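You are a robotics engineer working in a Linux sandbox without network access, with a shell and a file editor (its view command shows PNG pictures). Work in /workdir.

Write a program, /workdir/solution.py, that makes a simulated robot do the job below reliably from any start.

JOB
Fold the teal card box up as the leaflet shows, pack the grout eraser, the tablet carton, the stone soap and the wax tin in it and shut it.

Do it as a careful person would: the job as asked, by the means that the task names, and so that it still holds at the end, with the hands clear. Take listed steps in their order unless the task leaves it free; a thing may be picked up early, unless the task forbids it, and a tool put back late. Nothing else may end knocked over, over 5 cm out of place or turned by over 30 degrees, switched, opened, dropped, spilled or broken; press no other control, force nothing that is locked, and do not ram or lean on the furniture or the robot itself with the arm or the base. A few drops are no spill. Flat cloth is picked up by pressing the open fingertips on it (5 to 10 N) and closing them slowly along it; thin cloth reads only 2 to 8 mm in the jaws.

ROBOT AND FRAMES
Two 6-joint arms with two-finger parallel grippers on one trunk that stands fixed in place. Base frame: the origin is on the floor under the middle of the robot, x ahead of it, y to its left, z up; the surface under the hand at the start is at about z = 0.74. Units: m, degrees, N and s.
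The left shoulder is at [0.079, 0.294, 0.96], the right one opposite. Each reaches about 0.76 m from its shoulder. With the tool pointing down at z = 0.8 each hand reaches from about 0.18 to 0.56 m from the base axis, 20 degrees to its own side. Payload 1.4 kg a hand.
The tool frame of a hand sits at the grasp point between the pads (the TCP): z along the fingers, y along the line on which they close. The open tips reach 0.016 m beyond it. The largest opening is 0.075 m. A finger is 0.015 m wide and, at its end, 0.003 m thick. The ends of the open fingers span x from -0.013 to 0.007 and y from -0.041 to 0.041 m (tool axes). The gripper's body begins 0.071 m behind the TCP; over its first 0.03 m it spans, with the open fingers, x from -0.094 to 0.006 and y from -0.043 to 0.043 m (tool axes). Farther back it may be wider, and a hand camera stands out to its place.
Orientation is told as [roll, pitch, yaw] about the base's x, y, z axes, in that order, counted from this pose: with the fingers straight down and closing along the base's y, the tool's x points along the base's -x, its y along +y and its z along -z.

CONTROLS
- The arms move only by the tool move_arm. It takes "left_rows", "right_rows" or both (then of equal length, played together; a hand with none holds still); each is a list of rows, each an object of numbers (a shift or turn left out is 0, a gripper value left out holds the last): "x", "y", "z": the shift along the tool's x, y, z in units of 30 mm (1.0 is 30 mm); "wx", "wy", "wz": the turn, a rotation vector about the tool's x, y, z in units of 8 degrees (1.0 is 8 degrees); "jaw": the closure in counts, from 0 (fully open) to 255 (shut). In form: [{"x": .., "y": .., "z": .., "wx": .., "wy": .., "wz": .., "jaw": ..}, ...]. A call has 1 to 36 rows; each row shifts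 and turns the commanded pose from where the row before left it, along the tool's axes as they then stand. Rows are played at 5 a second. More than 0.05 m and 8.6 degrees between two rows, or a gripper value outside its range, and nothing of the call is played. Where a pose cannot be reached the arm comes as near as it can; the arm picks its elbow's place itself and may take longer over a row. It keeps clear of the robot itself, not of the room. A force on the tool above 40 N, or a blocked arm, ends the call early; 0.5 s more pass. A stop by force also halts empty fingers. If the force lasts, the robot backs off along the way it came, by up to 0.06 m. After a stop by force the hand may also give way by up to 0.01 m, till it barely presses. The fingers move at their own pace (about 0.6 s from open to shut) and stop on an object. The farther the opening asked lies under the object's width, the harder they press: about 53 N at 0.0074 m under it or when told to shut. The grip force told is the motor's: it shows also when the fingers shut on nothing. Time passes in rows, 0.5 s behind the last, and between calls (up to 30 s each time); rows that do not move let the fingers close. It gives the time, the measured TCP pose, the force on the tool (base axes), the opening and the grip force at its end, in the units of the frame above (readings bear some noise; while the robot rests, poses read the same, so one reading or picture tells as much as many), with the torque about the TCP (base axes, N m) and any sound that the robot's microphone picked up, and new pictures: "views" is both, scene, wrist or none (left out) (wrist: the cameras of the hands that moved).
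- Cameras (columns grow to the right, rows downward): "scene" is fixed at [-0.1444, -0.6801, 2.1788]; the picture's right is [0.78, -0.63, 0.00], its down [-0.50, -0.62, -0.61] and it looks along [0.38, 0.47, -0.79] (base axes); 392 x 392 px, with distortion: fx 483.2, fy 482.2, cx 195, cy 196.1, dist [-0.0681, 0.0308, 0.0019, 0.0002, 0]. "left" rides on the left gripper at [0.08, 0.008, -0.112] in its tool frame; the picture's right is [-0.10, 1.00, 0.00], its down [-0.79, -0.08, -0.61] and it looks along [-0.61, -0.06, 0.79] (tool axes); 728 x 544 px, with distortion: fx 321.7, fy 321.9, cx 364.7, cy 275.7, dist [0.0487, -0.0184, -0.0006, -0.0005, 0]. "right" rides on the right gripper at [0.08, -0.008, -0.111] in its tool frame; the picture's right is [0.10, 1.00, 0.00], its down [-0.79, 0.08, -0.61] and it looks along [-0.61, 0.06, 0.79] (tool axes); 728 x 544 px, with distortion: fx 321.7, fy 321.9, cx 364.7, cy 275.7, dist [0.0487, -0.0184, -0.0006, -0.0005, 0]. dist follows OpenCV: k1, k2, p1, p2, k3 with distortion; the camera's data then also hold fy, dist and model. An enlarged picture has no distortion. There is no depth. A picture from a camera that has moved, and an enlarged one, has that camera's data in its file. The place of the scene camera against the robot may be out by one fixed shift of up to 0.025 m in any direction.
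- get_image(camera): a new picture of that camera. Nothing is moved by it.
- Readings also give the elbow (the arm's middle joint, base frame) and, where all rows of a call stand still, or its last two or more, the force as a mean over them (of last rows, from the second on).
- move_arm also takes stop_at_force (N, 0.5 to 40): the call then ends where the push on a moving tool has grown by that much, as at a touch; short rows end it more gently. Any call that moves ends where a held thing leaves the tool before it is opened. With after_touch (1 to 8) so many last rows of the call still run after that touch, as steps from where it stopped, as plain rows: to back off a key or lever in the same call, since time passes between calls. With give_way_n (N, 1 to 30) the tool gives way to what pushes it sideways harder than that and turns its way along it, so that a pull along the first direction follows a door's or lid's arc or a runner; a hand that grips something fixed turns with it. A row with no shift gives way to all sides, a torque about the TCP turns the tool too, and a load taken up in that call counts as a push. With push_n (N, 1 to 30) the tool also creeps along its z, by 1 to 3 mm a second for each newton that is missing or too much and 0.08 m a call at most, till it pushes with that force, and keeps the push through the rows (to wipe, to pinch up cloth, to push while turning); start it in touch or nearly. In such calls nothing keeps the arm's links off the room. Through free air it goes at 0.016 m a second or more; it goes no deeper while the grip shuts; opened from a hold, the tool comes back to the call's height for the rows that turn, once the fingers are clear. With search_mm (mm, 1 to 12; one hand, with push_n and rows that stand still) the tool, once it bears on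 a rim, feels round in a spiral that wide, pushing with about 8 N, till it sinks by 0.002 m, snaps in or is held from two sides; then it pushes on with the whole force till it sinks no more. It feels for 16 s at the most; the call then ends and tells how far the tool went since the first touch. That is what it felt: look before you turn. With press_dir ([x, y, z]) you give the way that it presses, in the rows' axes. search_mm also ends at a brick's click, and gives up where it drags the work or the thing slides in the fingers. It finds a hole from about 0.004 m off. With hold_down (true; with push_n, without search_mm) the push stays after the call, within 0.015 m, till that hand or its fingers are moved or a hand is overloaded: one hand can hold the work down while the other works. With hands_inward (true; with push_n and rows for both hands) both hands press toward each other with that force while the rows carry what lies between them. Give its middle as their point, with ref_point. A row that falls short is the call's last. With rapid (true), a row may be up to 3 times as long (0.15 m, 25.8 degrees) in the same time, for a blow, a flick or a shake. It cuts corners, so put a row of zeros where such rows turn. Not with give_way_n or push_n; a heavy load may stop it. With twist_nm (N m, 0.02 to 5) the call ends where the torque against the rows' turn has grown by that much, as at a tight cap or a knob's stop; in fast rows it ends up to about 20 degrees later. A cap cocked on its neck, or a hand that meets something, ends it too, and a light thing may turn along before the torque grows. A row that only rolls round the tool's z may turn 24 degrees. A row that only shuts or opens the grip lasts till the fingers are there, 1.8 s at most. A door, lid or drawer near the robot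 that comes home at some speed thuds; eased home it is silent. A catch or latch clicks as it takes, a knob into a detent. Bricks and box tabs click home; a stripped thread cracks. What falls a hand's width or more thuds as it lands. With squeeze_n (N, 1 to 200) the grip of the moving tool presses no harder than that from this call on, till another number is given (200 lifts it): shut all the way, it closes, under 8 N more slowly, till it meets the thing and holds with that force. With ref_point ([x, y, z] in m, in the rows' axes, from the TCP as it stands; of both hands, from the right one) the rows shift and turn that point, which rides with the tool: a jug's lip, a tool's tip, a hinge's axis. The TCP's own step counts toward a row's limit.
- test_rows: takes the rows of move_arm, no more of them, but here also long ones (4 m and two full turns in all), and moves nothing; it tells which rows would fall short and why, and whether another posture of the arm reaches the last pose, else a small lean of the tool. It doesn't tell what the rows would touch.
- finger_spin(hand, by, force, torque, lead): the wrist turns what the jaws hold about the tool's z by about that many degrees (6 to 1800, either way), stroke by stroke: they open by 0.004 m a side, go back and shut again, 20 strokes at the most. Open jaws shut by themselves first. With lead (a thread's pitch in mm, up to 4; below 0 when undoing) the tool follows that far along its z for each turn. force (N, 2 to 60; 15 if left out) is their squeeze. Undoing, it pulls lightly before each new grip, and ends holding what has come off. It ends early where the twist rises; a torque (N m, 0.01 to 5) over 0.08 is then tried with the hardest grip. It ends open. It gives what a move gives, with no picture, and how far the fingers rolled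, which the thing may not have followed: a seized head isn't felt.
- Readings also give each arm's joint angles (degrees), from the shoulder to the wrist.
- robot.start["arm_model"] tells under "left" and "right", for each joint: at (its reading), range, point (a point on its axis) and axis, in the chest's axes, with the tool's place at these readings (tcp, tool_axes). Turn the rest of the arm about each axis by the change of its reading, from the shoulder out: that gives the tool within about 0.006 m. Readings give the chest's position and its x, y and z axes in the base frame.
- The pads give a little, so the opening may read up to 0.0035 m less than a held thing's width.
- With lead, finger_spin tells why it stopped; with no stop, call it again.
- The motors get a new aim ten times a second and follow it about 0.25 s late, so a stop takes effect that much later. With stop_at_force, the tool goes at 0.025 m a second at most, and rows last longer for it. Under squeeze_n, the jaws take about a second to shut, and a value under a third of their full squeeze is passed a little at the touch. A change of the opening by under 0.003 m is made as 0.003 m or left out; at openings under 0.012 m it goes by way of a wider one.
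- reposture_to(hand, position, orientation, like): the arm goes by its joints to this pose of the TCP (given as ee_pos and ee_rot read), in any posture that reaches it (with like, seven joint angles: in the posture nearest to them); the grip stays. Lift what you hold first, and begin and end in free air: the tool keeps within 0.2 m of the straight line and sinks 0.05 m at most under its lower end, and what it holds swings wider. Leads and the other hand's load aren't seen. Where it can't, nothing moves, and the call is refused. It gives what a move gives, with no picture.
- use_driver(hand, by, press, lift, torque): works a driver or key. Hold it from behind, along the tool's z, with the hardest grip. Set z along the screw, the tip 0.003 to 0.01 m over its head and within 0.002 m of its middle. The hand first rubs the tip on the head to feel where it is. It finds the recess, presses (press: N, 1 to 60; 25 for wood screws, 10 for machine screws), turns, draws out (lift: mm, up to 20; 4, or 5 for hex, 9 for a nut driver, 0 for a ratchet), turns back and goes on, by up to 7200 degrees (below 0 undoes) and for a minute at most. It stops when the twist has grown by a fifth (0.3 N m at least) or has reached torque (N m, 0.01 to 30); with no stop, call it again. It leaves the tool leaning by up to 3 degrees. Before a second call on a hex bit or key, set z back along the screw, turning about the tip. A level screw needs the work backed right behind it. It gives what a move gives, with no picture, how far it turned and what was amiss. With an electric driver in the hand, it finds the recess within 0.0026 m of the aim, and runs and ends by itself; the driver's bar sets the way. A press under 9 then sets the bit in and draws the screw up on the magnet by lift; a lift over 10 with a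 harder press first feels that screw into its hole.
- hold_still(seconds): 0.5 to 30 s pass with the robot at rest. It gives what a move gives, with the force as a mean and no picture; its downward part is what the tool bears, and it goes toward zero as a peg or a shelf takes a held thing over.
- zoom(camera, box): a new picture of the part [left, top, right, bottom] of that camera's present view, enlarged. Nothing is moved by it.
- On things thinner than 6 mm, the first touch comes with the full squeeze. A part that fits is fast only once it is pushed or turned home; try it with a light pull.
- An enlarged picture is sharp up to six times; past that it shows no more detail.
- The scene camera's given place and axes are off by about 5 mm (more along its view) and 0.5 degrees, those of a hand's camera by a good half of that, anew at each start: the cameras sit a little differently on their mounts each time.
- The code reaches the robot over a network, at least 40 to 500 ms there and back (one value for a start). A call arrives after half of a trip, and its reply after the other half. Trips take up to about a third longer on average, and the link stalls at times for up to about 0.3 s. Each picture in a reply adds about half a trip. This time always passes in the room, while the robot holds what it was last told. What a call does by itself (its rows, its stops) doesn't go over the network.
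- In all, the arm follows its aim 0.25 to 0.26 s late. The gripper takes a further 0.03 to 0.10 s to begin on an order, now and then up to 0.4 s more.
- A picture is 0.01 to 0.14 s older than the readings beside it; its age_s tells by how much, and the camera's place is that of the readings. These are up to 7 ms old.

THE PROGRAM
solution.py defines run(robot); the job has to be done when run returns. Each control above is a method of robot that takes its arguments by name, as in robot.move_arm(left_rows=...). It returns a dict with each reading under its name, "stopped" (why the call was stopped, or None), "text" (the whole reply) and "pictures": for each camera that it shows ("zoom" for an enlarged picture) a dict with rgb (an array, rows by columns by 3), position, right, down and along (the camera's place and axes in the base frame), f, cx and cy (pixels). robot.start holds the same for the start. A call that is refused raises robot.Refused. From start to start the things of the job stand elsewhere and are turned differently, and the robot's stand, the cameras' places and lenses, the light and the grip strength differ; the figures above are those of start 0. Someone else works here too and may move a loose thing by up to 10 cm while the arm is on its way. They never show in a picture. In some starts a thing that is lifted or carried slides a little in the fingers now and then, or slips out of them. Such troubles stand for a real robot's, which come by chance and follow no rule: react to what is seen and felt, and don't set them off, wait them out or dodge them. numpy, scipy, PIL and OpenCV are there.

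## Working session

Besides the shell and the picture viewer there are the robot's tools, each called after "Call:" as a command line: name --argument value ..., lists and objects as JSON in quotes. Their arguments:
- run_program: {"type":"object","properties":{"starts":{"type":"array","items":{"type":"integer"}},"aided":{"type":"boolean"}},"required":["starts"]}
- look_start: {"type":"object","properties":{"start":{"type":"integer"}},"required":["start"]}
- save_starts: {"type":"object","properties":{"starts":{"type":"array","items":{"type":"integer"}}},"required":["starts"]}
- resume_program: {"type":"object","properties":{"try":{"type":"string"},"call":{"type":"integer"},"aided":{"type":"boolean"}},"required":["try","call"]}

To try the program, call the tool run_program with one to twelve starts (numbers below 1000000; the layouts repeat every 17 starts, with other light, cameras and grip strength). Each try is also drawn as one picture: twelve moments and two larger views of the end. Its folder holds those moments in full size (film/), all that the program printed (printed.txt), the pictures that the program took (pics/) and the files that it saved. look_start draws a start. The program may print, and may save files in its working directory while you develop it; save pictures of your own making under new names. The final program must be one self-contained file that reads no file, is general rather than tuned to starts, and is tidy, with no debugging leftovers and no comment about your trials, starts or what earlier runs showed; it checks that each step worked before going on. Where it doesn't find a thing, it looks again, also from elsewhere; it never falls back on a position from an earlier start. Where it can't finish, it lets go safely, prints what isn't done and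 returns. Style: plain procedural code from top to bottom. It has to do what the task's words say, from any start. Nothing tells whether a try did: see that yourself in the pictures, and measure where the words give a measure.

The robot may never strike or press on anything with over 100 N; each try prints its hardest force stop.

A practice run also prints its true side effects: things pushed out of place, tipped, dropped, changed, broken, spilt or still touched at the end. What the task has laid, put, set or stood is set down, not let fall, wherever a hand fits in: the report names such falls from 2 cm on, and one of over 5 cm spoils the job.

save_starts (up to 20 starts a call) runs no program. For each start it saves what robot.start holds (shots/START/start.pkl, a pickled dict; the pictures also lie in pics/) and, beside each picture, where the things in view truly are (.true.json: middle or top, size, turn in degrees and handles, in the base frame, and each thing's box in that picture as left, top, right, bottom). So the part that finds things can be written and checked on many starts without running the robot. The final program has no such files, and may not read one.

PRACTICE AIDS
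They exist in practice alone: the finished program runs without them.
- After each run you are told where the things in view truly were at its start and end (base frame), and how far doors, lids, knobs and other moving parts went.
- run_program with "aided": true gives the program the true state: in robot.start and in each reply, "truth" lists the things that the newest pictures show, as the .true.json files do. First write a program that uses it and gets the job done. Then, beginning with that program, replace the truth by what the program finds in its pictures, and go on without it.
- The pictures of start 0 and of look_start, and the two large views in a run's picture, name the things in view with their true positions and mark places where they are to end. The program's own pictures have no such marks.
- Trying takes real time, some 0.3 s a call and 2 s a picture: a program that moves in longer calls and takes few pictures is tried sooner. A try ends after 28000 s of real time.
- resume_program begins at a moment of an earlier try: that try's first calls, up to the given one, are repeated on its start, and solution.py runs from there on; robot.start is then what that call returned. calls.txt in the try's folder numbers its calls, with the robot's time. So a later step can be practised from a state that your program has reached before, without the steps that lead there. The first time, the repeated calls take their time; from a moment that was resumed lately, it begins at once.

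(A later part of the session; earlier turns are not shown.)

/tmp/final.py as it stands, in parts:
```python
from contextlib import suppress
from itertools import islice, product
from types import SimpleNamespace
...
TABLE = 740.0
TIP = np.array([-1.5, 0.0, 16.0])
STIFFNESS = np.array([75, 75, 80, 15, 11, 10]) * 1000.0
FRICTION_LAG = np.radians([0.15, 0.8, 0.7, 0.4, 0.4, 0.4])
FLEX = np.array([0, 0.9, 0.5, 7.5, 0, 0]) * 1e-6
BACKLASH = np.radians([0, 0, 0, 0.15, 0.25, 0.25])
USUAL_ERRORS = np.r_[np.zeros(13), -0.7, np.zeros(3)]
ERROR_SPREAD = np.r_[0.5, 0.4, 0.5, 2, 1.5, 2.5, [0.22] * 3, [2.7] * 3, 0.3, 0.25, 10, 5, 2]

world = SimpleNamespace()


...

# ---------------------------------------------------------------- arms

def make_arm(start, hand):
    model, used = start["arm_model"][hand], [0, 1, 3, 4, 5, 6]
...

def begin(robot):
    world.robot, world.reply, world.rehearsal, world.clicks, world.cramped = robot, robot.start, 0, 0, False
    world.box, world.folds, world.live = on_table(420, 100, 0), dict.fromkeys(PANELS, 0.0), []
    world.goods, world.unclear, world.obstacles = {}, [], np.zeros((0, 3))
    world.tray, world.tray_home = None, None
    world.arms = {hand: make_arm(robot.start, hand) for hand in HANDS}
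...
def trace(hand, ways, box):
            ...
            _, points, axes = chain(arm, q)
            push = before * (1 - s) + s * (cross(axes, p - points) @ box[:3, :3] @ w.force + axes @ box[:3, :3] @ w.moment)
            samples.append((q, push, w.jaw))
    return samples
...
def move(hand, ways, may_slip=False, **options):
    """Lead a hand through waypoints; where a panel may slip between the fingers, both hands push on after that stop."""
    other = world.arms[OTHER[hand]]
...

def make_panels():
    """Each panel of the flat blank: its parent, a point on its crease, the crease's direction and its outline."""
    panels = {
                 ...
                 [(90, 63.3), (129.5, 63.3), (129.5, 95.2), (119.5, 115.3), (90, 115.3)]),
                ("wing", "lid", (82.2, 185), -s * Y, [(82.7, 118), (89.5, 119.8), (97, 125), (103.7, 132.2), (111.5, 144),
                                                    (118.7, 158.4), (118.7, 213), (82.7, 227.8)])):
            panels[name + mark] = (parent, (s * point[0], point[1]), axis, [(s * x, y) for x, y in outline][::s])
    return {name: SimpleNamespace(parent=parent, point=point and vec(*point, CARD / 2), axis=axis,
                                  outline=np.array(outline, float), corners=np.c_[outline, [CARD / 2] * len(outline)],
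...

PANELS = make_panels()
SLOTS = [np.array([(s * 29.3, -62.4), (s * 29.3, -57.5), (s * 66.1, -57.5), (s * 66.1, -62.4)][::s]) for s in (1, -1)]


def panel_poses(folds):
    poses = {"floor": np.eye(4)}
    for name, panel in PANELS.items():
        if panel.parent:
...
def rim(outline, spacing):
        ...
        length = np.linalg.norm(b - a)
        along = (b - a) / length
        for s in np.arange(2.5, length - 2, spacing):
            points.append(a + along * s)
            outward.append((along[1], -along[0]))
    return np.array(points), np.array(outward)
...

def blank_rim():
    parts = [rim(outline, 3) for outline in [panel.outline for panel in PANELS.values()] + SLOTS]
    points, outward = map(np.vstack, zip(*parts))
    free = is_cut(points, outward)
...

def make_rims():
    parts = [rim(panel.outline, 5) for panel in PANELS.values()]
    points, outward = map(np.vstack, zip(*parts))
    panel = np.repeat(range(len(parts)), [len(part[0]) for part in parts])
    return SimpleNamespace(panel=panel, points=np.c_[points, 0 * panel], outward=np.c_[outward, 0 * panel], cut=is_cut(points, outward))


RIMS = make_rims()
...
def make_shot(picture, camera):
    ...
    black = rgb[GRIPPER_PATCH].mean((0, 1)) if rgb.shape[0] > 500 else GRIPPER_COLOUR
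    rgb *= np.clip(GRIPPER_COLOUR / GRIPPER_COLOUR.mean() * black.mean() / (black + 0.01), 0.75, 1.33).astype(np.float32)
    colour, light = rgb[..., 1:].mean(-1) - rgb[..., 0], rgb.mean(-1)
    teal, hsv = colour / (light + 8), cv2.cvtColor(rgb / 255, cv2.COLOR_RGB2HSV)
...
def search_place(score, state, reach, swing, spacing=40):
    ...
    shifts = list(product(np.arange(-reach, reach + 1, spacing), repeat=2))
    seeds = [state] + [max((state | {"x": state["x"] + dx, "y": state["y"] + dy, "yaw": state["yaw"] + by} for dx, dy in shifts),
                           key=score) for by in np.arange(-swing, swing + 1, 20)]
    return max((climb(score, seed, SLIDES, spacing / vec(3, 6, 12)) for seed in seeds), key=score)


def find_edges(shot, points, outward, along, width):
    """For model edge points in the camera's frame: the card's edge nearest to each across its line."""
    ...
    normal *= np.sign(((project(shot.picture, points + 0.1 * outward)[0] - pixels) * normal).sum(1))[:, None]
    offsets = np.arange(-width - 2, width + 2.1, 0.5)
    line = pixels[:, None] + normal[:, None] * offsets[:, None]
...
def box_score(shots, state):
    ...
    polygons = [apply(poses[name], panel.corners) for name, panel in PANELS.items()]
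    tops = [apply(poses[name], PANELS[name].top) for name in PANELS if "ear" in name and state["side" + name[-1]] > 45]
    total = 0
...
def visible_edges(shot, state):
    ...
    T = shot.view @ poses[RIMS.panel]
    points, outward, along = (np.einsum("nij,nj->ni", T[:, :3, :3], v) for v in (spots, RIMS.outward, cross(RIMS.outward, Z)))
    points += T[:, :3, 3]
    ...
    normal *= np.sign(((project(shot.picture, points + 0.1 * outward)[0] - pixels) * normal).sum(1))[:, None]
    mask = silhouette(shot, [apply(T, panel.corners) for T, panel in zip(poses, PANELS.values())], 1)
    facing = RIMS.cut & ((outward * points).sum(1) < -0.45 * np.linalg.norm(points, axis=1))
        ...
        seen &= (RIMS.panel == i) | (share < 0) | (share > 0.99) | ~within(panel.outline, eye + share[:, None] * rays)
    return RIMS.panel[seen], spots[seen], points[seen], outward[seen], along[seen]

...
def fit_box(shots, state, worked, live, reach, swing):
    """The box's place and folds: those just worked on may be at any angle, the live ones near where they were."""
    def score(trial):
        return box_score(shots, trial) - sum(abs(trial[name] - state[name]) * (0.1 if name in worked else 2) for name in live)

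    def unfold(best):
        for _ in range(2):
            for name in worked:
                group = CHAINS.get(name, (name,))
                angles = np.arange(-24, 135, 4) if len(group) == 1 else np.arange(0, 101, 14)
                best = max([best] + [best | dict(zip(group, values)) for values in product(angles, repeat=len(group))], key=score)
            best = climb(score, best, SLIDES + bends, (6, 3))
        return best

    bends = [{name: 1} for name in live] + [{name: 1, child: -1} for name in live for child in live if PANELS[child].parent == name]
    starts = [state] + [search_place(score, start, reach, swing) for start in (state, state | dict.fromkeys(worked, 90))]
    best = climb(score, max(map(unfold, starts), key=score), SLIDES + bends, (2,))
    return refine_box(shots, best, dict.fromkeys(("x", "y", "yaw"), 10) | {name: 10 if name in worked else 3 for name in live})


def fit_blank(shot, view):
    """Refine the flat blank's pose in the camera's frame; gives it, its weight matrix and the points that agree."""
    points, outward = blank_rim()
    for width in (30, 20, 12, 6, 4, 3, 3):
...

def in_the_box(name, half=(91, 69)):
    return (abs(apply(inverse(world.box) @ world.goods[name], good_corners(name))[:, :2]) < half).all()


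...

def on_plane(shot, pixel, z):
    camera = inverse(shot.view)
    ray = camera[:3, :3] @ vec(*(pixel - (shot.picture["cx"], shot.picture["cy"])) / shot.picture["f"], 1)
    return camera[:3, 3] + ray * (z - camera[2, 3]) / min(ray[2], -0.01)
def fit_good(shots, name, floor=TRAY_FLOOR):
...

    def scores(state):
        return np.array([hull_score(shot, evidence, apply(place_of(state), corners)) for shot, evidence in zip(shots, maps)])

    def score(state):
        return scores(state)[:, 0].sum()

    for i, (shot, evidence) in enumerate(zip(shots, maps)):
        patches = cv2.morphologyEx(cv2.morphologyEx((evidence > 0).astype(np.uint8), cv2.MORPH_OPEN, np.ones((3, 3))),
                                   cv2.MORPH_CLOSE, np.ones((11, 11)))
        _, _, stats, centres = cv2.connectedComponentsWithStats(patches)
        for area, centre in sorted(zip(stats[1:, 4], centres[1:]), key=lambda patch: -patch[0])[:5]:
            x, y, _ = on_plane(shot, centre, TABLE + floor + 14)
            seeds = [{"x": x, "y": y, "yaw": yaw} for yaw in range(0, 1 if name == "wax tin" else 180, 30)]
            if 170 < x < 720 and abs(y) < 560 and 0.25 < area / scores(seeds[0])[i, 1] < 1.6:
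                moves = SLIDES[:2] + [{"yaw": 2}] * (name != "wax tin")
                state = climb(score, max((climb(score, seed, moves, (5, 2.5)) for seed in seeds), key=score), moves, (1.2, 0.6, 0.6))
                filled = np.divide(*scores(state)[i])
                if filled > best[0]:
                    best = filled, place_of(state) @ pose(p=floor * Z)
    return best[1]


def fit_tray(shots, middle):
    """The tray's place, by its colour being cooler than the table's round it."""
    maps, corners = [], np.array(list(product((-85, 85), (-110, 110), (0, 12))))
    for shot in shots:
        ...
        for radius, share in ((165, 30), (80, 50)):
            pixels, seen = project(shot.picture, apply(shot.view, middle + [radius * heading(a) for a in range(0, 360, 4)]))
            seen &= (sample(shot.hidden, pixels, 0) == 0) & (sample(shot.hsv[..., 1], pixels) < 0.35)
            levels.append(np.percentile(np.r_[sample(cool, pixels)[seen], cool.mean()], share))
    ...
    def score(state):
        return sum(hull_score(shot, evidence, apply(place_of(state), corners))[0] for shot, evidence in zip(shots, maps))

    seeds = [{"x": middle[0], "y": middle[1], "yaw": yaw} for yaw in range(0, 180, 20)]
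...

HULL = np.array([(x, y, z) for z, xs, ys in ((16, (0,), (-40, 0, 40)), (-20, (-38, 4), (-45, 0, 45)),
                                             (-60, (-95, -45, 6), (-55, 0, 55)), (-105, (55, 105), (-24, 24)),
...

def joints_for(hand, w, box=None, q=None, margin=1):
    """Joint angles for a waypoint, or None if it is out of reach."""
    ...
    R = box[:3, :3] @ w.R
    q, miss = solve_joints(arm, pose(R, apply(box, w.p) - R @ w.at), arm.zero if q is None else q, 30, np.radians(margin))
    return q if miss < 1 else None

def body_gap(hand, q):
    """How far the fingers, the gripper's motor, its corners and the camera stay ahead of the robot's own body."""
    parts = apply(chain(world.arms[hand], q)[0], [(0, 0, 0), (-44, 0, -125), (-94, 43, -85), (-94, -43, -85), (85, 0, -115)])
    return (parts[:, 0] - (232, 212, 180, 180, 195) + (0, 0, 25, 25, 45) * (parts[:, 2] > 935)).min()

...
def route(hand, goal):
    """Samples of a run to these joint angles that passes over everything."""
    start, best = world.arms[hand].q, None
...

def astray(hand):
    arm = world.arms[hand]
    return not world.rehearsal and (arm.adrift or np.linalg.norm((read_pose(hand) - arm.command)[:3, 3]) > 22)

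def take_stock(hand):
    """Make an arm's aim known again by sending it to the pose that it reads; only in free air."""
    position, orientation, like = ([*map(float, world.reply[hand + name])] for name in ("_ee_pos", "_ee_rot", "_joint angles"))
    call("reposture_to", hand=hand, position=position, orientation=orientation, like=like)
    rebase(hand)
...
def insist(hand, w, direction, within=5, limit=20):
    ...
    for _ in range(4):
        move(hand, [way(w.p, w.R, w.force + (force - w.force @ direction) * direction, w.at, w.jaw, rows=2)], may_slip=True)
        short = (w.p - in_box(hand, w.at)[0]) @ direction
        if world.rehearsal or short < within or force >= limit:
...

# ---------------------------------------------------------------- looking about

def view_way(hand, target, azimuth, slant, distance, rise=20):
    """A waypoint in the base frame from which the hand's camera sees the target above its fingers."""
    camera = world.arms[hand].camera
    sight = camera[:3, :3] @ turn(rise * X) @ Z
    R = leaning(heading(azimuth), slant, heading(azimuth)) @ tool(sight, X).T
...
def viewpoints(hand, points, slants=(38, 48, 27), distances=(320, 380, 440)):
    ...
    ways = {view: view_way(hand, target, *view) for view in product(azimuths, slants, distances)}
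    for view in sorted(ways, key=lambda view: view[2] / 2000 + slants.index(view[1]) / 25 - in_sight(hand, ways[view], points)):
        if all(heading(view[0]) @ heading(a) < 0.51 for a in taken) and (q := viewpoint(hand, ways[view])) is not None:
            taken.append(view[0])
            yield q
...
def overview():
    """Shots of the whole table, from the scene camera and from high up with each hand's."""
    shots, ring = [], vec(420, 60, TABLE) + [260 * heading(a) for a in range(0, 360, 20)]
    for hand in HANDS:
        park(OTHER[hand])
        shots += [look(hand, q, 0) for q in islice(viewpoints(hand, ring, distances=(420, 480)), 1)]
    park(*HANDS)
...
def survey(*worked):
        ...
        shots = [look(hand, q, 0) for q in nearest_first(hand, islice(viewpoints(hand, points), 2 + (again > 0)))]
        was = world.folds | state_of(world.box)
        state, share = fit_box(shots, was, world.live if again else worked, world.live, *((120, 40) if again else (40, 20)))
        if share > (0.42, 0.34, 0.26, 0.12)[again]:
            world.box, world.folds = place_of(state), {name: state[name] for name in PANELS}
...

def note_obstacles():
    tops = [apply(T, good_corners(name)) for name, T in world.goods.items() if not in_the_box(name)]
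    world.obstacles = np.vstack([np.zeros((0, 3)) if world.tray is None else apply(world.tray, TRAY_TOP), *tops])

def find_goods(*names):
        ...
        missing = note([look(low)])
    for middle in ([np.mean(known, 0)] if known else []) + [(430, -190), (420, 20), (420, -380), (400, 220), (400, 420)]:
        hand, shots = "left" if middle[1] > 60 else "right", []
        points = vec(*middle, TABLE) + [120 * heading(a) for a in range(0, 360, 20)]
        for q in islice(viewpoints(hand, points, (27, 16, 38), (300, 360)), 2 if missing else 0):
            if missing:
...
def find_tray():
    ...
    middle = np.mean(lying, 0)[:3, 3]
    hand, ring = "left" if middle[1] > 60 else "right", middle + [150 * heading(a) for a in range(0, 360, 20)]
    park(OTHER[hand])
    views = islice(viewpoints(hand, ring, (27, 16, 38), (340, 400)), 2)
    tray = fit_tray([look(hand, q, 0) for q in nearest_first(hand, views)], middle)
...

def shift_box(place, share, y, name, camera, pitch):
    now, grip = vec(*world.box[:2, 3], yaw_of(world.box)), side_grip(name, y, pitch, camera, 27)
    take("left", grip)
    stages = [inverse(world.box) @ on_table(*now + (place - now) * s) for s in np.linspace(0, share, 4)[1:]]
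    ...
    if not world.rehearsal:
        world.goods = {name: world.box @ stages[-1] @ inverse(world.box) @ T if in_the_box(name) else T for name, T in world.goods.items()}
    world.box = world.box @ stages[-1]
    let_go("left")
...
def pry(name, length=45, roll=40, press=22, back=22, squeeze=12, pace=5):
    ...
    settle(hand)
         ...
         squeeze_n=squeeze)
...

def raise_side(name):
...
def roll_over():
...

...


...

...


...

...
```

```bash
cd /workdir; cp -r src src_runC0; cat > /tmp/e1.py <<'EOF'
exec(open('/tmp/ed.py').read())
sub(A,'''from contextlib import suppress
''','''"""Fold the teal mailer box, pack the four goods in it and shut it.

The arms are first calibrated on the flat blank. Each later step is tried on a model of the arms, done, and then
checked with the hands' cameras against a model of the box. run() at the end lists the steps in their order.
"""
from contextlib import suppress
''')
sub(A,'''            push = before * (1 - s) + s * (cross(axes, p - points) @ box[:3, :3] @ w.force + axes @ box[:3, :3] @ w.moment)
''','''            load = cross(axes, p - points) @ box[:3, :3] @ w.force + axes @ box[:3, :3] @ w.moment
            push = before * (1 - s) + s * load
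''')
sub(A,'''TIP = np.array([-1.5, 0.0, 16.0])
STIFF''','''TIP = np.array([-1.5, 0.0, 16.0])

# The soft joints: how they yield to a load, trail their aim, and hang beyond what the motors read.
STIFF''')
sub(A,'''USUAL_ERRORS =''','''
# What set_errors takes: the part that all arms have, and how far an arm may differ from that.
USUAL_ERRORS =''')
sub(A,'''world = SimpleNamespace()
''','''# The robot, its last reply, and all that is known of the arms, the box and the goods.
world = SimpleNamespace()
''')
sub(A,'''    """Lead a hand through waypoints; where a panel may slip between the fingers, both hands push on after that stop."""''','''    """Lead a hand through waypoints; where a panel is meant to slide in the fingers, it goes on after that stop."""''')
sub(A,'''def begin(robot):
''','''def begin(robot):
    """Set up the world's state from what the robot tells at the start."""
''')
sub(A,'''    world.goods, world.unclear, world.obstacles = {}, [], np.zeros((0, 3))
''','''    world.goods, world.unclear, world.obstacles, world.studies = {}, [], np.zeros((0, 3)), []
''')
sub(B,'''                ("wing", "lid", (82.2, 185), -s * Y, [(82.7, 118), (89.5, 119.8), (97, 125), (103.7, 132.2), (111.5, 144),
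                                                    (118.7, 158.4), (118.7, 213), (82.7, 227.8)])):
''','''                ("wing", "lid", (82.2, 185), -s * Y,
                 [(82.7, 118), (89.5, 119.8), (97, 125), (103.7, 132.2), (111.5, 144), (118.7, 158.4), (118.7, 213),
                  (82.7, 227.8)])):
''')
cut(B,'''    return {name: SimpleNamespace(parent=parent''','''

PANELS = make''','''    return {name: make_panel(*panel) for name, panel in panels.items()}
''')
sub(B,'''def make_panels():
''','''def make_panel(parent, point, axis, outline):
    outline = np.array(outline, float)
    panel = SimpleNamespace(parent=parent, axis=axis, outline=outline, corners=np.c_[outline, [CARD / 2] * len(outline)])
    if parent:
        panel.point, panel.length = vec(*point, CARD / 2), ((outline - point) @ cross(Z, axis)[:2]).max()
    return panel


def make_panels():
''')
sub(B,'''panel = SimpleNamespace(parent=parent, axis=axis, outline=outline, corners=np.c_[outline, [CARD / 2] * len(outline)])''','''corners = np.c_[outline, [CARD / 2] * len(outline)]
    panel = SimpleNamespace(parent=parent, axis=axis, outline=outline, corners=corners)''')
sub(B,'''SLOTS = [''','''EAR_TOPS = {name: np.array([(np.sign(panel.point[0]) * 129.6, panel.point[1] + panel.axis[0] * s, CARD / 2)
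                            for s in np.linspace(4, 36, 12)]) for name, panel in PANELS.items() if "ear" in name}
SLOTS = [''')
sub(B,'''def panel_poses(folds):
''','''def panel_poses(folds):
    """Where each panel is in the box's frame, with the creases folded by these angles."""
''')
sub(B,'''def blank_rim():
''','''def blank_rim():
    """Points along the flat blank's cut edges and slots, with the outward direction at each."""
''')
sub(B,'''def make_rims():
''','''def make_rims():
    """Points round every panel, each with its panel's number, its outward direction and whether it is on a cut."""
''')
sub(B,'''    return SimpleNamespace(panel=panel, points=np.c_[points, 0 * panel], outward=np.c_[outward, 0 * panel], cut=is_cut(points, outward))
''','''    return SimpleNamespace(panel=panel, points=np.c_[points, 0 * panel], outward=np.c_[outward, 0 * panel],
                           cut=is_cut(points, outward))
''')
sub(B,'''        along = (b - a) / length
        for s in np.arange(2.5, length - 2, spacing):
            points.append(a + along * s)
            outward.append((along[1], -along[0]))''','''        onward = (b - a) / length
        for s in np.arange(2.5, length - 2, spacing):
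            points.append(a + onward * s)
            outward.append((onward[1], -onward[0]))''')
sub(C,'''    rgb *= np.clip(GRIPPER_COLOUR / GRIPPER_COLOUR.mean() * black.mean() / (black + 0.01), 0.75, 1.33).astype(np.float32)
''','''    gains = GRIPPER_COLOUR / GRIPPER_COLOUR.mean() * black.mean() / (black + 0.01)
    rgb *= np.clip(gains, 0.75, 1.33).astype(np.float32)
''')
sub(C,'''    seeds = [state] + [max((state | {"x": state["x"] + dx, "y": state["y"] + dy, "yaw": state["yaw"] + by} for dx, dy in shifts),
                           key=score) for by in np.arange(-swing, swing + 1, 20)]
''','''    seeds = [state]
    for yaw in state["yaw"] + np.arange(-swing, swing + 1, 20):
        trials = (state | {"x": state["x"] + dx, "y": state["y"] + dy, "yaw": yaw} for dx, dy in shifts)
        seeds.append(max(trials, key=score))
''')
cut(C,'''def find_edges(''','''    offsets = np.arange(-width''','''def edge_lines(shot, points, outward):
    """Pixels of edge points given in the camera's frame, whether each is seen, and the way out across the edge."""
    pixels, seen = project(shot.picture, points)
    out, onward = (project(shot.picture, points + 0.1 * direction)[0] - pixels for direction in outward)
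    normal = onward[:, ::-1] * (1, -1) / (np.linalg.norm(onward, axis=1)[:, None] + 1e-9)
    return pixels, seen, normal * np.sign((out * normal).sum(1))[:, None]


def find_edges(shot, points, outward, onward, width):
    """For model edge points in the camera's frame: the card's edge nearest to each across its line."""
    pixels, ok, normal = edge_lines(shot, points, outward, onward)
''')
sub(C,'def edge_lines(shot, points, outward):','def edge_lines(shot, points, outward, onward):')
sub(C,'''    out, onward = (project(shot.picture, points + 0.1 * direction)[0] - pixels for direction in outward)
    normal = onward[:, ::-1] * (1, -1) / (np.linalg.norm(onward, axis=1)[:, None] + 1e-9)
''','''    out, tangent = (project(shot.picture, points + 0.1 * direction)[0] - pixels for direction in (outward, onward))
    normal = tangent[:, ::-1] * (1, -1) / (np.linalg.norm(tangent, axis=1)[:, None] + 1e-9)
''')
sub(C,'''    tops = [apply(poses[name], PANELS[name].top) for name in PANELS if "ear" in name and state["side" + name[-1]] > 45]''','''    tops = [apply(poses[name], top) for name, top in EAR_TOPS.items() if state["side" + name[-1]] > 45]''')
cut(C,'''    points, outward, along = (np.einsum''','''    mask = silhouette(shot, [apply(T, panel.corners)''','''    points, outward, onward = (np.einsum("nij,nj->ni", T[:, :3, :3], v)
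                               for v in (spots, RIMS.outward, cross(RIMS.outward, Z)))
    points += T[:, :3, 3]
    pixels, seen, normal = edge_lines(shot, points, outward, onward)
''')
sub(C,'outward[seen], along[seen]','outward[seen], onward[seen]')
cut(C,'''    def score(trial):
        return box_score(shots, trial) - sum''','''

def fit_blank''','''    def score(trial):
        changes = sum(abs(trial[name] - state[name]) * (0.1 if name in worked else 2) for name in live)
        return box_score(shots, trial) - changes

    def unfold(best):
        for _ in range(2):
            for name in worked:
                group = CHAINS.get(name, (name,))
                angles = np.arange(-24, 135, 4) if len(group) == 1 else np.arange(0, 101, 14)
                trials = [best | dict(zip(group, values)) for values in product(angles, repeat=len(group))]
                best = max([best] + trials, key=score)
            best = climb(score, best, SLIDES + bends, (6, 3))
        return best

    bends = [{name: 1} for name in live]
    bends += [{name: 1, child: -1} for name, child in product(live, live) if PANELS[child].parent == name]
    starts = [state] + [search_place(score, s, reach, swing) for s in (state, state | dict.fromkeys(worked, 90))]
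    best = climb(score, max(map(unfold, starts), key=score), SLIDES + bends, (2,))
    slack = dict.fromkeys(("x", "y", "yaw"), 10) | {name: 10 if name in worked else 3 for name in live}
    return refine_box(shots, best, slack)
''')
cut(C,'''    def scores(state):''','''

def fit_tray''','''    def scores(state):
        placed_corners = apply(place_of(state), corners)
        return np.array([hull_score(shot, evidence, placed_corners) for shot, evidence in zip(shots, maps)])

    def score(state):
        return scores(state)[:, 0].sum()

    for i, (shot, evidence) in enumerate(zip(shots, maps)):
        patches = cv2.morphologyEx((evidence > 0).astype(np.uint8), cv2.MORPH_OPEN, np.ones((3, 3)))
        patches = cv2.morphologyEx(patches, cv2.MORPH_CLOSE, np.ones((11, 11)))
        _, _, stats, centres = cv2.connectedComponentsWithStats(patches)
        for area, centre in sorted(zip(stats[1:, 4], centres[1:]), key=lambda patch: -patch[0])[:5]:
            x, y, _ = on_plane(shot, centre, TABLE + floor + 14)
            seeds = [{"x": x, "y": y, "yaw": yaw} for yaw in range(0, 1 if name == "wax tin" else 180, 30)]
            if 170 < x < 720 and abs(y) < 560 and 0.25 < area / scores(seeds[0])[i, 1] < 1.6:
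                moves = SLIDES[:2] + [{"yaw": 2}] * (name != "wax tin")
                state = max((climb(score, seed, moves, (5, 2.5)) for seed in seeds), key=score)
                state = climb(score, state, moves, (1.2, 0.6, 0.6))
                filled = np.divide(*scores(state)[i])
                if filled > best[0]:
                    best = filled, place_of(state) @ pose(p=floor * Z)
    return best[1]
''')
sub(C,'''            pixels, seen = project(shot.picture, apply(shot.view, middle + [radius * heading(a) for a in range(0, 360, 4)]))
''','''            pixels, seen = project(shot.picture, apply(shot.view, ring(middle, radius, 4)))
''')
sub(C,'''        return sum(hull_score(shot, evidence, apply(place_of(state), corners))[0] for shot, evidence in zip(shots, maps))
''','''        placed_corners = apply(place_of(state), corners)
        return sum(hull_score(shot, evidence, placed_corners)[0] for shot, evidence in zip(shots, maps))
''')
sub(C,'''def on_plane(shot, pixel, z):
''','''def on_plane(shot, pixel, z):
    """Roughly where a pixel's ray comes down to this height."""
''')
sub(C,'''def in_the_box(name, half=(91, 69)):
''','''def in_the_box(name, half=(91, 69)):
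    """Whether all of a thing lies within these distances from the box's middle."""
''')
sub(A,'''

# ---------------------------------------------------------------- arms''','''

def ring(middle, radius, spacing=20):
    return np.array([middle + radius * heading(angle) for angle in range(0, 360, spacing)])


# ---------------------------------------------------------------- arms''')
sub(V,'''    shots, ring = [], vec(420, 60, TABLE) + [260 * heading(a) for a in range(0, 360, 20)]
''','''    shots, points = [], ring(vec(420, 60, TABLE), 260)
''')
sub(V,'islice(viewpoints(hand, ring, distances','islice(viewpoints(hand, points, distances')
sub(V,'''        points = vec(*middle, TABLE) + [120 * heading(a) for a in range(0, 360, 20)]
''','''        points = ring(vec(*middle, TABLE), 120)
''')
sub(V,'''    hand, ring = "left" if middle[1] > 60 else "right", middle + [150 * heading(a) for a in range(0, 360, 20)]
''','''    hand = "left" if middle[1] > 60 else "right"
''')
sub(V,'viewpoints(hand, ring, (27','viewpoints(hand, ring(middle, 150), (27')
sub(V,'''    for middle in ([np.mean(known, 0)] if known else []) + [(430, -190), (420, 20), (420, -380), (400, 220), (400, 420)]:
''','''    for middle in ([np.mean(known, 0)] if known else []) + SEARCH_SPOTS:
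''')
sub(V,'''# ---------------------------------------------------------------- looking about

''','''# ---------------------------------------------------------------- looking about

SEARCH_SPOTS = [(430, -190), (420, 20), (420, -380), (400, 220), (400, 420)]


''')
sub(V,'''    for view in sorted(ways, key=lambda view: view[2] / 2000 + slants.index(view[1]) / 25 - in_sight(hand, ways[view], points)):
        if all(heading(view[0]) @ heading(a) < 0.51 for a in taken) and (q := viewpoint(hand, ways[view])) is not None:
''','''    costs = {view: view[2] / 2000 + slants.index(view[1]) / 25 - in_sight(hand, w, points) for view, w in ways.items()}
    for view in sorted(ways, key=costs.get):
        if all(heading(view[0]) @ heading(a) < 0.51 for a in taken) and (q := viewpoint(hand, ways[view])) is not None:
''')
sub(V,'''        was = world.folds | state_of(world.box)
        state, share = fit_box(shots, was, world.live if again else worked, world.live, *((120, 40) if again else (40, 20)))
''','''        free, reach, swing = (world.live, 120, 40) if again else (worked, 40, 20)
        state, share = fit_box(shots, world.folds | state_of(world.box), free, world.live, reach, swing)
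''')
sub(V,'''def note_obstacles():
''','''def note_obstacles():
    """Keep points on top of the tray and of the goods that aren't packed, for the hands to stay clear of."""
''')
sub(D,'''HULL = np.array(''','''# Points on the gripper and its camera, with the fingers open and shut.
HULL = np.array(''')
sub(D,'''    q, miss = solve_joints(arm, pose(R, apply(box, w.p) - R @ w.at), arm.zero if q is None else q, 30, np.radians(margin))
''','''    q, miss = solve_joints(arm, pose(R, apply(box, w.p) - R @ w.at), arm.zero, 30, np.radians(1))
''')
sub(D,'def joints_for(hand, w, box=None, q=None, margin=1):','def joints_for(hand, w, box=None):')
sub(D,'''    parts = apply(chain(world.arms[hand], q)[0], [(0, 0, 0), (-44, 0, -125), (-94, 43, -85), (-94, -43, -85), (85, 0, -115)])
''','''    parts = [(0, 0, 0), (-44, 0, -125), (-94, 43, -85), (-94, -43, -85), (85, 0, -115)]
    parts = apply(chain(world.arms[hand], q)[0], parts)
''')
sub(D,'''    position, orientation, like = ([*map(float, world.reply[hand + name])] for name in ("_ee_pos", "_ee_rot", "_joint angles"))
''','''    position, orientation, like = ([float(value) for value in world.reply[hand + name]]
                                   for name in ("_ee_pos", "_ee_rot", "_joint angles"))
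''')
sub(D,'''        move(hand, [way(w.p, w.R, w.force + (force - w.force @ direction) * direction, w.at, w.jaw, rows=2)], may_slip=True)
''','''        push = w.force + (force - w.force @ direction) * direction
        move(hand, [way(w.p, w.R, push, w.at, w.jaw, rows=2)], may_slip=True)
''')
sub(D,'''    """Samples of a run to these joint angles that passes over everything."""''','''    """The joint angles to go by on a run to the goal that passes over everything."""''')
sub(D,'''def astray(hand):
''','''def astray(hand):
    """Whether an arm is far from where it was sent, or its aim isn't known."""
''')
sub(E,'''        world.goods = {name: world.box @ stages[-1] @ inverse(world.box) @ T if in_the_box(name) else T for name, T in world.goods.items()}
''','''        carried = world.box @ stages[-1] @ inverse(world.box)
        world.goods = {good: carried @ T if in_the_box(good) else T for good, T in world.goods.items()}
''')
sub(E,'''def shift_box(place, share, y, name, camera, pitch):
''','''def shift_box(place, share, y, name, camera, pitch):
    """Take the box by a side and slide it this share of the way to a place."""
''')
sub(E,'''    move(hand, placed(frame, touch_down(middle, R, press * 0.7)[1:] + [way(middle, R, -press * 0.7 * Z, jaw=0, rows=2)]),
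         squeeze_n=squeeze)
''','''    shutting = touch_down(middle, R, press * 0.7)[1:] + [way(middle, R, -press * 0.7 * Z, jaw=0, rows=2)]
    move(hand, placed(frame, shutting), squeeze_n=squeeze)
''')
sub(E,'''    stops = (-51, 75, 40, 52, (4, -2)), (-39, 64, 38, 52, (3, -5)), (-34, 49, 30, 52, (1, -7.5)), (-34, 32, 22, 46, (0.5, -9))
''','''    stops = ((-51, 75, 40, 52, (4, -2)), (-39, 64, 38, 52, (3, -5)), (-34, 49, 30, 52, (1, -7.5)),
             (-34, 32, 22, 46, (0.5, -9)))
''')
sub(E,'''    spots = [off_chain("front", -98, gap, angle) + (38, 42) for angle, gap in ((front, 20), ((front + 90) / 2, 0), (90, 0))]
''','''    spots = [off_chain("front", -98, gap, angle) + (38, 42)
             for angle, gap in ((front, 20), ((front + 90) / 2, 0), (90, 0))]
''')
cut(E,'''    move("right", [chain_way(-50, 14, 0, 17''','''

def pinch_again''','''    move("right", [chain_way(-50, 14, 0, 17, (2, -5), rows=2), chain_way(-63, 14, 0, 0, (1, -2), rows=3)],
         may_slip=True)
    move("right", [chain_way(-63, 14, 0, 0, (1, -4)), chain_way(-63, 10, 0, 0, (1, -18), rows=4)],
         may_slip=True, squeeze_n=10)
    p, R = in_box("right")[0], aimed("right")[1]
    move("right", [way(p, R, -8 * Z, rows=2), way(p, R, -4 * Z, jaw=44, rows=3),
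                   way((10, -62, 64), leaning(-X, 8, -X))], squeeze_n=200)
''')
cut(E,'''    move("left", [back_way(*stop, tilt) for stop''','''    move("left", [back_way(58, 77''','''    stops = (215, 2, 0), (160, 12, 0), (158, 35, 0.5), (156, 52, 1), (140, 62, 1), (100, 63, 1.5), (60, 58, 2)
    move("left", [back_way(*stop, tilt) for stop in stops])
    for angle, force in ((tilt * 2 / 3, 3), (tilt / 3, 4), (0, 4)):
        together([back_way(58, 62 - angle / 4, force, angle)],
                 placed(tipped(angle), [way(grip.p, grip.R, (angle / 3 - 12) * Z)]))
''')
sub(E,'''def front_way(y, z, push=0, press=0, rows=1):
''','''def front_way(y, z, push=0, press=0, rows=1):
    """The right hand's shut fingertips before the middle of the front wall."""
''')
sub(E,'''def raise_side(name):
''','''def raise_side(name):
    """Pry a side off the table, or bend it up once it is seen to stand off."""
''')
sub(F,'''    taken = [footprint(other, inverse(world.box) @ T) for other, T in world.goods.items() if other != name and in_the_box(other)]
''','''    taken = [footprint(other, inverse(world.box) @ T)
             for other, T in world.goods.items() if other != name and in_the_box(other)]
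''')
sub(F,'''        plans = [(abs(a - b) + 0.1 * a + takes[a][1] + puts[b][1] / 2, a, b) for a, b in product(takes, puts) if abs(a - b) < 15]
''','''        plans = [(abs(a - b) + 0.1 * a + takes[a][1] + puts[b][1] / 2, a, b)
                 for a, b in product(takes, puts) if abs(a - b) < 15]
''')
sub(F,'''    move(hand, placed(slot, [way(6 * Z, put, step=10), way(6 * Z, put, jaw=width + 7, rows=3), way(76 * Z, put)]), squeeze_n=200)
''','''    move(hand, placed(slot, [way(6 * Z, put, step=10), way(6 * Z, put, jaw=width + 7, rows=3), way(76 * Z, put)]),
         squeeze_n=200)
''')
sub(F,'''def push_box_aside():
''','''def push_box_aside():
    """Push the shut box away from the tray's place."""
''')
sub(G,'''            ways += [way(p, R, jaw=jaw, rows=3)] + [way(spot, R, slack=60) for spot in (p + 12 * Z, away, away + 60 * Z)]
''','''            ways.append(way(p, R, jaw=jaw, rows=3))
            ways += [way(spot, R, slack=60) for spot in (p + 12 * Z, away, away + 60 * Z)]
''')
sub(G,'''    """Shut the lid; if it springs open, lay it back and see to the wings, the flap and the goods before the next try."""''','''    """Shut the lid; if it springs open, lay it back and see to the wings, the flap and the goods first."""''')
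sub(G,'''    """How far the tray reaches to the left, into the space where both hands work."""
    return max([y for x, y, _ in world.obstacles if x < 480], default=-100)''','''    """How far the tray reaches to the left, into the space where both hands work, which widens toward the robot."""
    return max([y + max(0, 350 - x) / 2 for x, y, _ in world.obstacles if x < 480], default=-100)''')
sub(G,'''PATIENCE = 1900
''','''# Seconds after which no further step is begun.
PATIENCE = 1900
''')
EOF
python3 /tmp/e1.py; awk 'length>120{print FILENAME":"FNR": "length}' src/*.py | tr '\n' ' '; cat src/[a-y]_*.py > /tmp/final.py; python3 /tmp/unused.py /tmp/final.py; grep -n "joints_for(" src/*.py dev/devlib.py; grep -n "\.top\b\|\.point\b\|\.length" src/*.py dev/sim.py | cut -c1-140
```

```text
set()
src/d_moves.py:10:def joints_for(hand, w, box=None):
src/d_moves.py:123:    goal = joints_for(hand, w)
src/d_view.py:18:    q = joints_for(hand, w, np.eye(4))
src/f_pack.py:55:            qs = (joints_for(hand, way(height * Z, R), frame) for height in (76, 6))
src/b_box.py:15:        panel.point, panel.length = vec(*point, CARD / 2), ((outline - point) @ cross(Z, axis)[:2]).max()
src/b_box.py:46:EAR_TOPS = {name: np.array([(np.sign(panel.point[0]) * 129.6, panel.point[1] + panel.axis[0] * s, CARD / 2)
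src/b_box.py:56:            poses[name] = poses[panel.parent] @ about(panel.point, panel.axis * folds.get(name, 0))
src/b_box.py:64:    return panel_poses(world.folds if folds is None else folds)[panel.parent] @ pose(axes, panel.point)
src/e_fold.py:132:        length, room = PANELS[name].length, min(now[2, 3] / 2 - 3, 20)
src/e_fold.py:293:    out, foot = vec(0, *along(slope)[::2]), apply(tipped(tilt), PANELS["back"].point)
src/e_fold.py:299:    return about(PANELS["front"].point * Y, angle * X)
dev/sim.py:33:        p=P[n]; o=np.zeros(3) if p.point is None else p.point; V=p.outline.copy(); col='.1 .6 .6 1' if n.rstrip('+-') in('floo
```

```bash
cd /workdir; cat > /tmp/e2.py <<'EOF'
exec(open('/tmp/ed.py').read())
sub('dev/sim.py',"o=np.zeros(3) if p.point is None else p.point","o=getattr(p,'point',np.zeros(3))")
sub('dev/devlib.py','def gerr(names):','''_study_again=study_again
def study_again():
    world.tag='cal2'
    if SIM:
        park('right')
        for q in spread_viewpoints('left',apply(world.box,40*Y)): travel({'left':q},0)
        return
    _study_again(); world.gauge=world.box@inverse(tbox()); log('gauge2',len(world.studies[-1][1]),turn_of(world.gauge[:3,:3]),world.box[:3,3]-tbox()[:3,3],'t',world.reply['t'])
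def gerr(names):''')
EOF
python3 /tmp/e2.py; dev/mk.sh dev/m2.py; cat dev/c67.py | head -30; cat dev/c65.py | head -20; cat dev/m1.py; ls dev/v*.py; sed -n 60,200p dev/sim.py | tail -25
```

```text
import sys,time; exec(open('dev/shots.py').read()); import glob
exec(''.join(open(f).read() for f in sorted(glob.glob('src/[a-y]_*.py'))))
np.set_printoptions(precision=1,suppress=True,linewidth=200)
def mk(s): return make_shot(s['picture']|{'rgb':cv2.imread(s['file'])[...,::-1].copy()},camera_at(s['hand'],s['q']))
def tb(s): b=s['truth']['teal card box']; return on_table(b['centre'][0]*1000,b['centre'][1]*1000,b['yaw'])
for n in sys.argv[1:]:
  S=load('051_start'+n); cks={int(f.split('ck_n')[1][:-4]):f for f in glob.glob(f'runs/051_start{n}/ck_n*.pkl')}
  vars(world).update(pickle.load(open(cks[min(cks)],'rb'))); world.folds=dict.fromkeys(PANELS,0.)
  for h in HANDS: set_errors(world.arms[h],USUAL_ERRORS)
  groups=[]
  for k in sorted(cks):
    ss=[s for s in S if s['tag']=='survey' and s['n'] in (k,k-2)]; d=pickle.load(open(cks[k],'rb'))
    if len(ss)==2: groups.append((ss,d['folds'],d['live']))
  def test(tag):
    E=[];SH=[]
    for ss,F,live in [g for g in groups if g[1]['side-']>60][::2][:8]:
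        st,sh=refine_box([mk(s) for s in ss],F|state_of(tb(ss[-1])@pose()),dict.fromkeys(('x','y','yaw'),10)|{n:3 for n in live}) if 0 else refine_box([mk(s) for s in ss],F|state_of(G@tb(ss[-1])),dict.fromkeys(('x','y','yaw'),10)|{n:3 for n in live})
        E.append((place_of(st)-tb(ss[-1]))[:2,3]); SH.append(sh)
    print(n,tag,'mean',np.mean(E,0),'sd',np.std(E,0),'share',np.round(np.array(SH)*100).astype(int))
  world.box=tb(S[0]); si=[]
  for s in [s for s in S if s['tag']=='cal']:
    look=lambda *a: mk(s); true_joints=lambda h:s['q']; si+=sight_blank(s['hand'],None,(0,))
  st=[(world.box,si)]; ok=calibrate(st); G=world.box@inverse(tb(S[0])); test(f'one {len(si)} {ok}')
  for ss,F,live in [g for g in groups if not g[2]]:
    world.box=G@tb(ss[-1]); si=[]
    for s in ss: look=lambda *a: mk(s); true_joints=lambda h:s['q']; si+=sight_blank(s['hand'],None,(0,))
    st.append((world.box,si))
  ok=calibrate(st); G=world.box@inverse(tb([g for g in groups if not g[2]][-1][0][-1])); test(f'more {[len(s[1]) for s in st]} {ok}')
import sys; exec(open('dev/shots.py').read()); import glob
exec(''.join(open(f).read() for f in sorted(glob.glob(sys.argv[1]+'/[a-y]_*.py'))))
np.set_printoptions(precision=1,suppress=True,linewidth=200)
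H={n:[] for n in GOODS}
for d in sorted(glob.glob('runs/049_*')+glob.glob('runs/051_*')):
    S=load(d[5:]); out=[]; L=[s for s in S if s['tag']=='hover'][:7]
    for s in L+[s for s in S if s['tag']=='tray'][:1]:
        shot=make_shot(s['picture']|{'rgb':cv2.imread(s['file'])[...,::-1].copy()},s['camera'])
        T={n:s['gauge']@pose(turn(t['yaw']*Z),np.array(t['centre'])*1000) for n,t in s['truth'].items() if n in GOODS}
        names=[min(T,key=lambda n:np.linalg.norm((T[n]-s['tool'])[:3,3]))] if s['tag']=='hover' else list(T)
        for n in names:
            f=fit_good([shot],n)
            out.append('NONE' if f is None else f"{np.linalg.norm((f-T[n])[:2,3]):.0f}/{0 if 'tin' in n else abs((yaw_of(f)-yaw_of(T[n])+90)%180-90):.0f}")
            if s['tag']=='hover':
                m=silhouette(shot,[apply(T[n],[(-15,-13,9),(15,-13,9),(15,13,9),(-15,13,9)])],1)>0
                m&=shot.hsv[...,1]>0.35
                if m.any(): H[n].append(np.median(shot.hsv[...,0][m]))
    print(d[5:],' '.join(out))
for n in H: print(n,np.percentile(H[n],[0,10,50,90,100]))
def run(robot):
    restore(robot); dev(PICS=1,QUIET=bool(SIM),HIDE=ALL)
    steps(clear_the_way,raise_sides,close_front,close_back,shape_lid,pack_goods,close_lid,put_tray_back)
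dev/v1.py
dev/v1r.py
dev/v2.py
dev/v3.py
            if np.hypot(ca[0]-60,abs(ca[1])-300)<85 or ca[0]<160 and ca[2]<875: s.flag[h[0]+'CAM']=ca[0]
    hh=999; flag={}
    def quiet(s):
        if s.flag or s.hh<40: G['log']('   NEAR',s.flag,round(s.hh))
        s.touch(True)
    def reposture_to(s,hand,**k):
        h=hand; q=s.S.q[h]=s.q(h); s.S.cmd[h]=chain(s.arms[h].told,q)[0]; s.d.ctrl[s.ja[h]]=s.d.qpos[s.jq[h]]; s.run(.5); return s.reply(None)
    def hold_still(s,seconds): s.run(seconds); return s.reply(None)
    def get_image(s,camera): return s.reply(None)
    def view(s,eye=(1,-.8,.7),at=(0,0,30),span=380,size=(400,300)):
        b=s.d.body('floor'); R=turn([0,0,np.degrees(np.arctan2(b.xmat[3],b.xmat[0]))]); z=-R@G['unit'](eye); x=G['unit'](np.cross(z,[0,0,1])); y=np.cross(z,x); o=b.xpos+R@at/1000-z*1.2; w,h=size
        u,v=np.meshgrid(np.arange(w)-w/2,np.arange(h)-h/2); V=z+(u[...,None]*x+v[...,None]*y)*span/1200/w; N=w*h; gid=np.zeros(N,'i4'); dist=np.zeros(N); nr=np.zeros(3*N)
        mujoco.mj_multiRay(s.m,s.d,o,V.ravel(),None,1,-1,gid,dist,nr,N,5.); sh=.55+.45*abs(nr.reshape(-1,3)@G['unit'](-z*.5+x*.4+(0,0,.8)))
        im=(s.m.geom_rgba[gid,:3]*sh[:,None]*255).reshape(h,w,3); e=gid.reshape(h,w); im[1:,1:][(e[1:,1:]!=e[:-1,1:])|(e[1:,1:]!=e[1:,:-1])]*=.6; return im.astype('uint8')
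    def snap(s,tag='',**k):
        im=s.view(**k); cv2.putText(im,tag,(4,14),0,.5,(0,0,0),1); s.film.append(im)
    def reel(s):
        F=s.film; c=min(4,len(F)); F=F+[F[0]*0]*(-len(F)%c); cv2.imwrite('/workdir/dev/o.png',np.vstack([np.hstack(F[i:i+c]) for i in range(0,len(F),c)])[...,::-1])
if __name__=='__main__':
    A=sys.argv[2:]; kv=dict((a.split('=')[0].replace('fe','front ear').replace('be','back ear'),float(a.split('=')[1])) for a in A if '=' in a); box=[float(a) for a in A if '=' not in a]; seed=kv.pop('seed',None)
    r=Robot(int(sys.argv[1]),box,kv,seed and int(seed)); G['SIM']=r; t0=time.time()
    try: G['run'](r)
    finally:
        if r.film: r.reel()
        print(open('log.txt').read(),f'sim {r.d.time:.0f} s real {time.time()-t0:.0f} s')
```

```bash
cd /workdir; cat > dev/c68.py <<'EOF'
import sys,time; exec(open('dev/shots.py').read()); import glob
exec(''.join(open(f).read() for f in sorted(glob.glob(sys.argv[1]+'/[a-y]_*.py'))))
np.set_printoptions(precision=1,suppress=True,linewidth=200)
def mk(s): return make_shot(s['picture']|{'rgb':cv2.imread(s['file'])[...,::-1].copy()},s['camera'])
S=load('051_start89'); cks={int(f.split('ck_n')[1][:-4]):f for f in glob.glob('runs/051_start89/ck_n*.pkl')}
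vars(world).update(pickle.load(open(cks[min(cks)],'rb')))
for k in sorted(cks)[2::5]:
    ss=[s for s in S if s['tag']=='survey' and s['n'] in (k,k-2)]
    if len(ss)==2:
        s=ss[-1]; st,sh=fit_box([mk(x) for x in ss],s['was'][1]|state_of(s['was'][0]),s['worked'],s['live'],40,20); print(k,np.array([st[n] for n in ('x','y','yaw',*s['worked'])]),round(sh,3))
ss=[s for s in S if s['tag']=='tray'][:3]; G=[fit_good([mk(ss[0])],n) for n in GOODS]; print([g[:2,3] for g in G]); T=fit_tray([mk(s) for s in ss[1:]],np.mean(G,0)[:3,3]); print(T[:2,3],yaw_of(T))
s=[s for s in S if s['tag']=='cal'][3]; b=s['truth']['teal card box']; sh=mk(s); v,w,n=fit_blank(sh,sh.view@on_table(b['centre'][0]*1000,b['centre'][1]*1000,b['yaw'])); print(v[:3,3],n)
EOF
cat > dev/n10.py <<'EOF'
def run(robot):
    restore(robot); dev(PICS=1,QUIET=1,HIDE=())
    steps(clear_the_way,raise_sides,put_tray_back)
EOF
grep -c "grey goods tray" shots/16/pics/*.true.json shots/12/pics/*.true.json; (timeout 200 python3 dev/c68.py src_runC0; timeout 200 python3 dev/c68.py src) > /tmp/c68.txt 2>&1 &
python3 - <<'EOF'
import json,glob
f=sorted(glob.glob('/workdir/shots/16/pics/*.true.json'))
t=[t for p in glob.glob('/workdir/shots/12/pics/*.true.json') for t in json.load(open(p))['things'] if 'tray' in t['name']][0]
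t=t|{'centre':[.346,-.094,t['centre'][2]],'yaw':-175}
json.dump({'things':[t]},open('/workdir/shots/16/pics/zz.true.json','w')); print(t)
EOF
dev/rep.sh dev/n10.py 16; wait; cat /tmp/c68.txt
```

```text
shots/16/pics/000_left.true.json:1
shots/16/pics/000_right.true.json:1
shots/16/pics/000_scene.true.json:1
shots/12/pics/000_left.true.json:1
shots/12/pics/000_right.true.json:1
shots/12/pics/000_scene.true.json:1
{'name': 'grey goods tray', 'centre': [0.346, -0.094, 0.746], 'size': [0.17, 0.22, 0.012], 'yaw': -175, 'tilt': 0, 'foot_top_z': [0.74, 0.752], 'box': [217, 131, 278, 187]}
  GOODS carton[0. 0.]0 soap[0. 0.]0 eraser[0. 0.]0 tin[0. 0.]0 | eraser[ 120. -228.    4.]-43t0 carton[ 146. -349.    4.]-43t0 soap[ 194. -296.    4.]-43t0 tin[  72. -281.    4.]-133t0 t 2.6 n 1
  TRAY [346. -93.] -175
  GOODS carton[0. 0.]0 soap[0. 0.]0 eraser[0. 0.]0 tin[0. 0.]0 | eraser[ 147. -258.    4.]-41t0 carton[ 177. -378.    4.]-41t0 soap[ 222. -322.    4.]-41t0 tin[ 100. -313.    4.]-131t0 t 11.3 n 4
  TRAY [ 348. -135.] -174
CKPT clear_the_way 4 t 11.3 real 2
  SURVEY [372. 328.] -80 box -36,-19,2  |  t 28.0 n 9
  SURVEY [372. 328.] -80 box 0,-0,0  |  t 46.5 n 18
  SURVEY [369. 344.] -81 box -16,0,-1 side+:17 |  t 62.3 n 26
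  SURVEY [366. 353.] -79 box -10,-2,2 side+:34 |  t 98.0 n 32
  SURVEY [368. 356.] -79 box -2,3,-0 side+:83 |  t 134.1 n 38
  SURVEY [370. 349.] -78 box 7,-0,1 side-:16 side+:83 |  t 149.5 n 46
  SURVEY [376. 328.] -79 box 22,2,-1 side-:27 side+:83 |  t 184.6 n 52
  SURVEY [380. 327.] -79 box 2,4,0 side-:83 side+:83 |  t 220.3 n 58
CKPT raise_sides 58 t 220.3 real 31
  TRAY [346. -95.] -176
CKPT put_tray_back 62 t 230.9 real 33
END box 0,-0,-0 side-:83 side+:83
 sim 237 s real 33 s
72 [ 406.   152.1 -106.3   24.5] 0.646
130 [360.6 163.9  -0.5] 0.696
214 [299.2 303.1 -90.7] 0.605
258 [355.1 137.8  -0.5] 0.567
352 [358.6 129.1  -2.1] 0.635
Traceback (most recent call last):
  File "/workdir/dev/c68.py", line 11, in <module>
    ss=[s for s in S if s['tag']=='tray'][:3]; G=[fit_good([mk(ss[0])],n) for n in GOODS]; print([g[:2,3] for g in G]); T=fit_tray([mk(s) for s in ss[1:]],np.mean(G,0)[:3,3]); print(T[:2,3],yaw_of(T))
                                                                                                  ~^^^^^^
TypeError: 'NoneType' object is not subscriptable
72 [ 406.   152.1 -106.3   24.5] 0.646
130 [360.6 163.9  -0.5] 0.696
214 [299.2 303.1 -90.7] 0.605
258 [355.1 137.8  -0.5] 0.567
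352 [358.6 129.1  -2.1] 0.635
Traceback (most recent call last):
  File "/workdir/dev/c68.py", line 11, in <module>
    ss=[s for s in S if s['tag']=='tray'][:3]; G=[fit_good([mk(ss[0])],n) for n in GOODS]; print([g[:2,3] for g in G]); T=fit_tray([mk(s) for s in ss[1:]],np.mean(G,0)[:3,3]); print(T[:2,3],yaw_of(T))
                                                                                                  ~^^^^^^
TypeError: 'NoneType' object is not subscriptable
```

```bash
cd /workdir; rm shots/16/pics/zz.true.json; sed -i 's/G=\[fit_good(\[mk(ss\[0\])\],n) for n in GOODS\]/G=[g for n in GOODS if (g:=fit_good([mk(ss[0])],n)) is not None]/; s/sorted(cks)\[2::5\]/[]/' dev/c68.py; timeout 100 python3 dev/c68.py src_runC0 & timeout 100 python3 dev/c68.py src; wait; cp -r src src_runC; dev/mk.sh dev/m2.py; tail -4 solution.py
```

```text
[array([ 320. , -110.2]), array([ 358. , -203.5]), array([ 424. , -174.3])]
[ 373.3 -142.6] 23.2
[ 22.8 -31.9 371.1] 391
[array([ 320. , -110.2]), array([ 358. , -203.5]), array([ 424. , -174.3])]
[ 373.3 -142.6] 23.2
[ 22.8 -31.9 371.1] 391
_run=run
def run(robot):
    world.truth={t['name'].replace('teal card box ',''):t|{'n':0} for t in robot.start.get('truth',[])}
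    dev(PICS=1,QUIET=bool(SIM),HIDE=ALL,FALLBACK=False); _run(Wrap(robot)); log('END',tstate(),'t',world.reply['t'])
```

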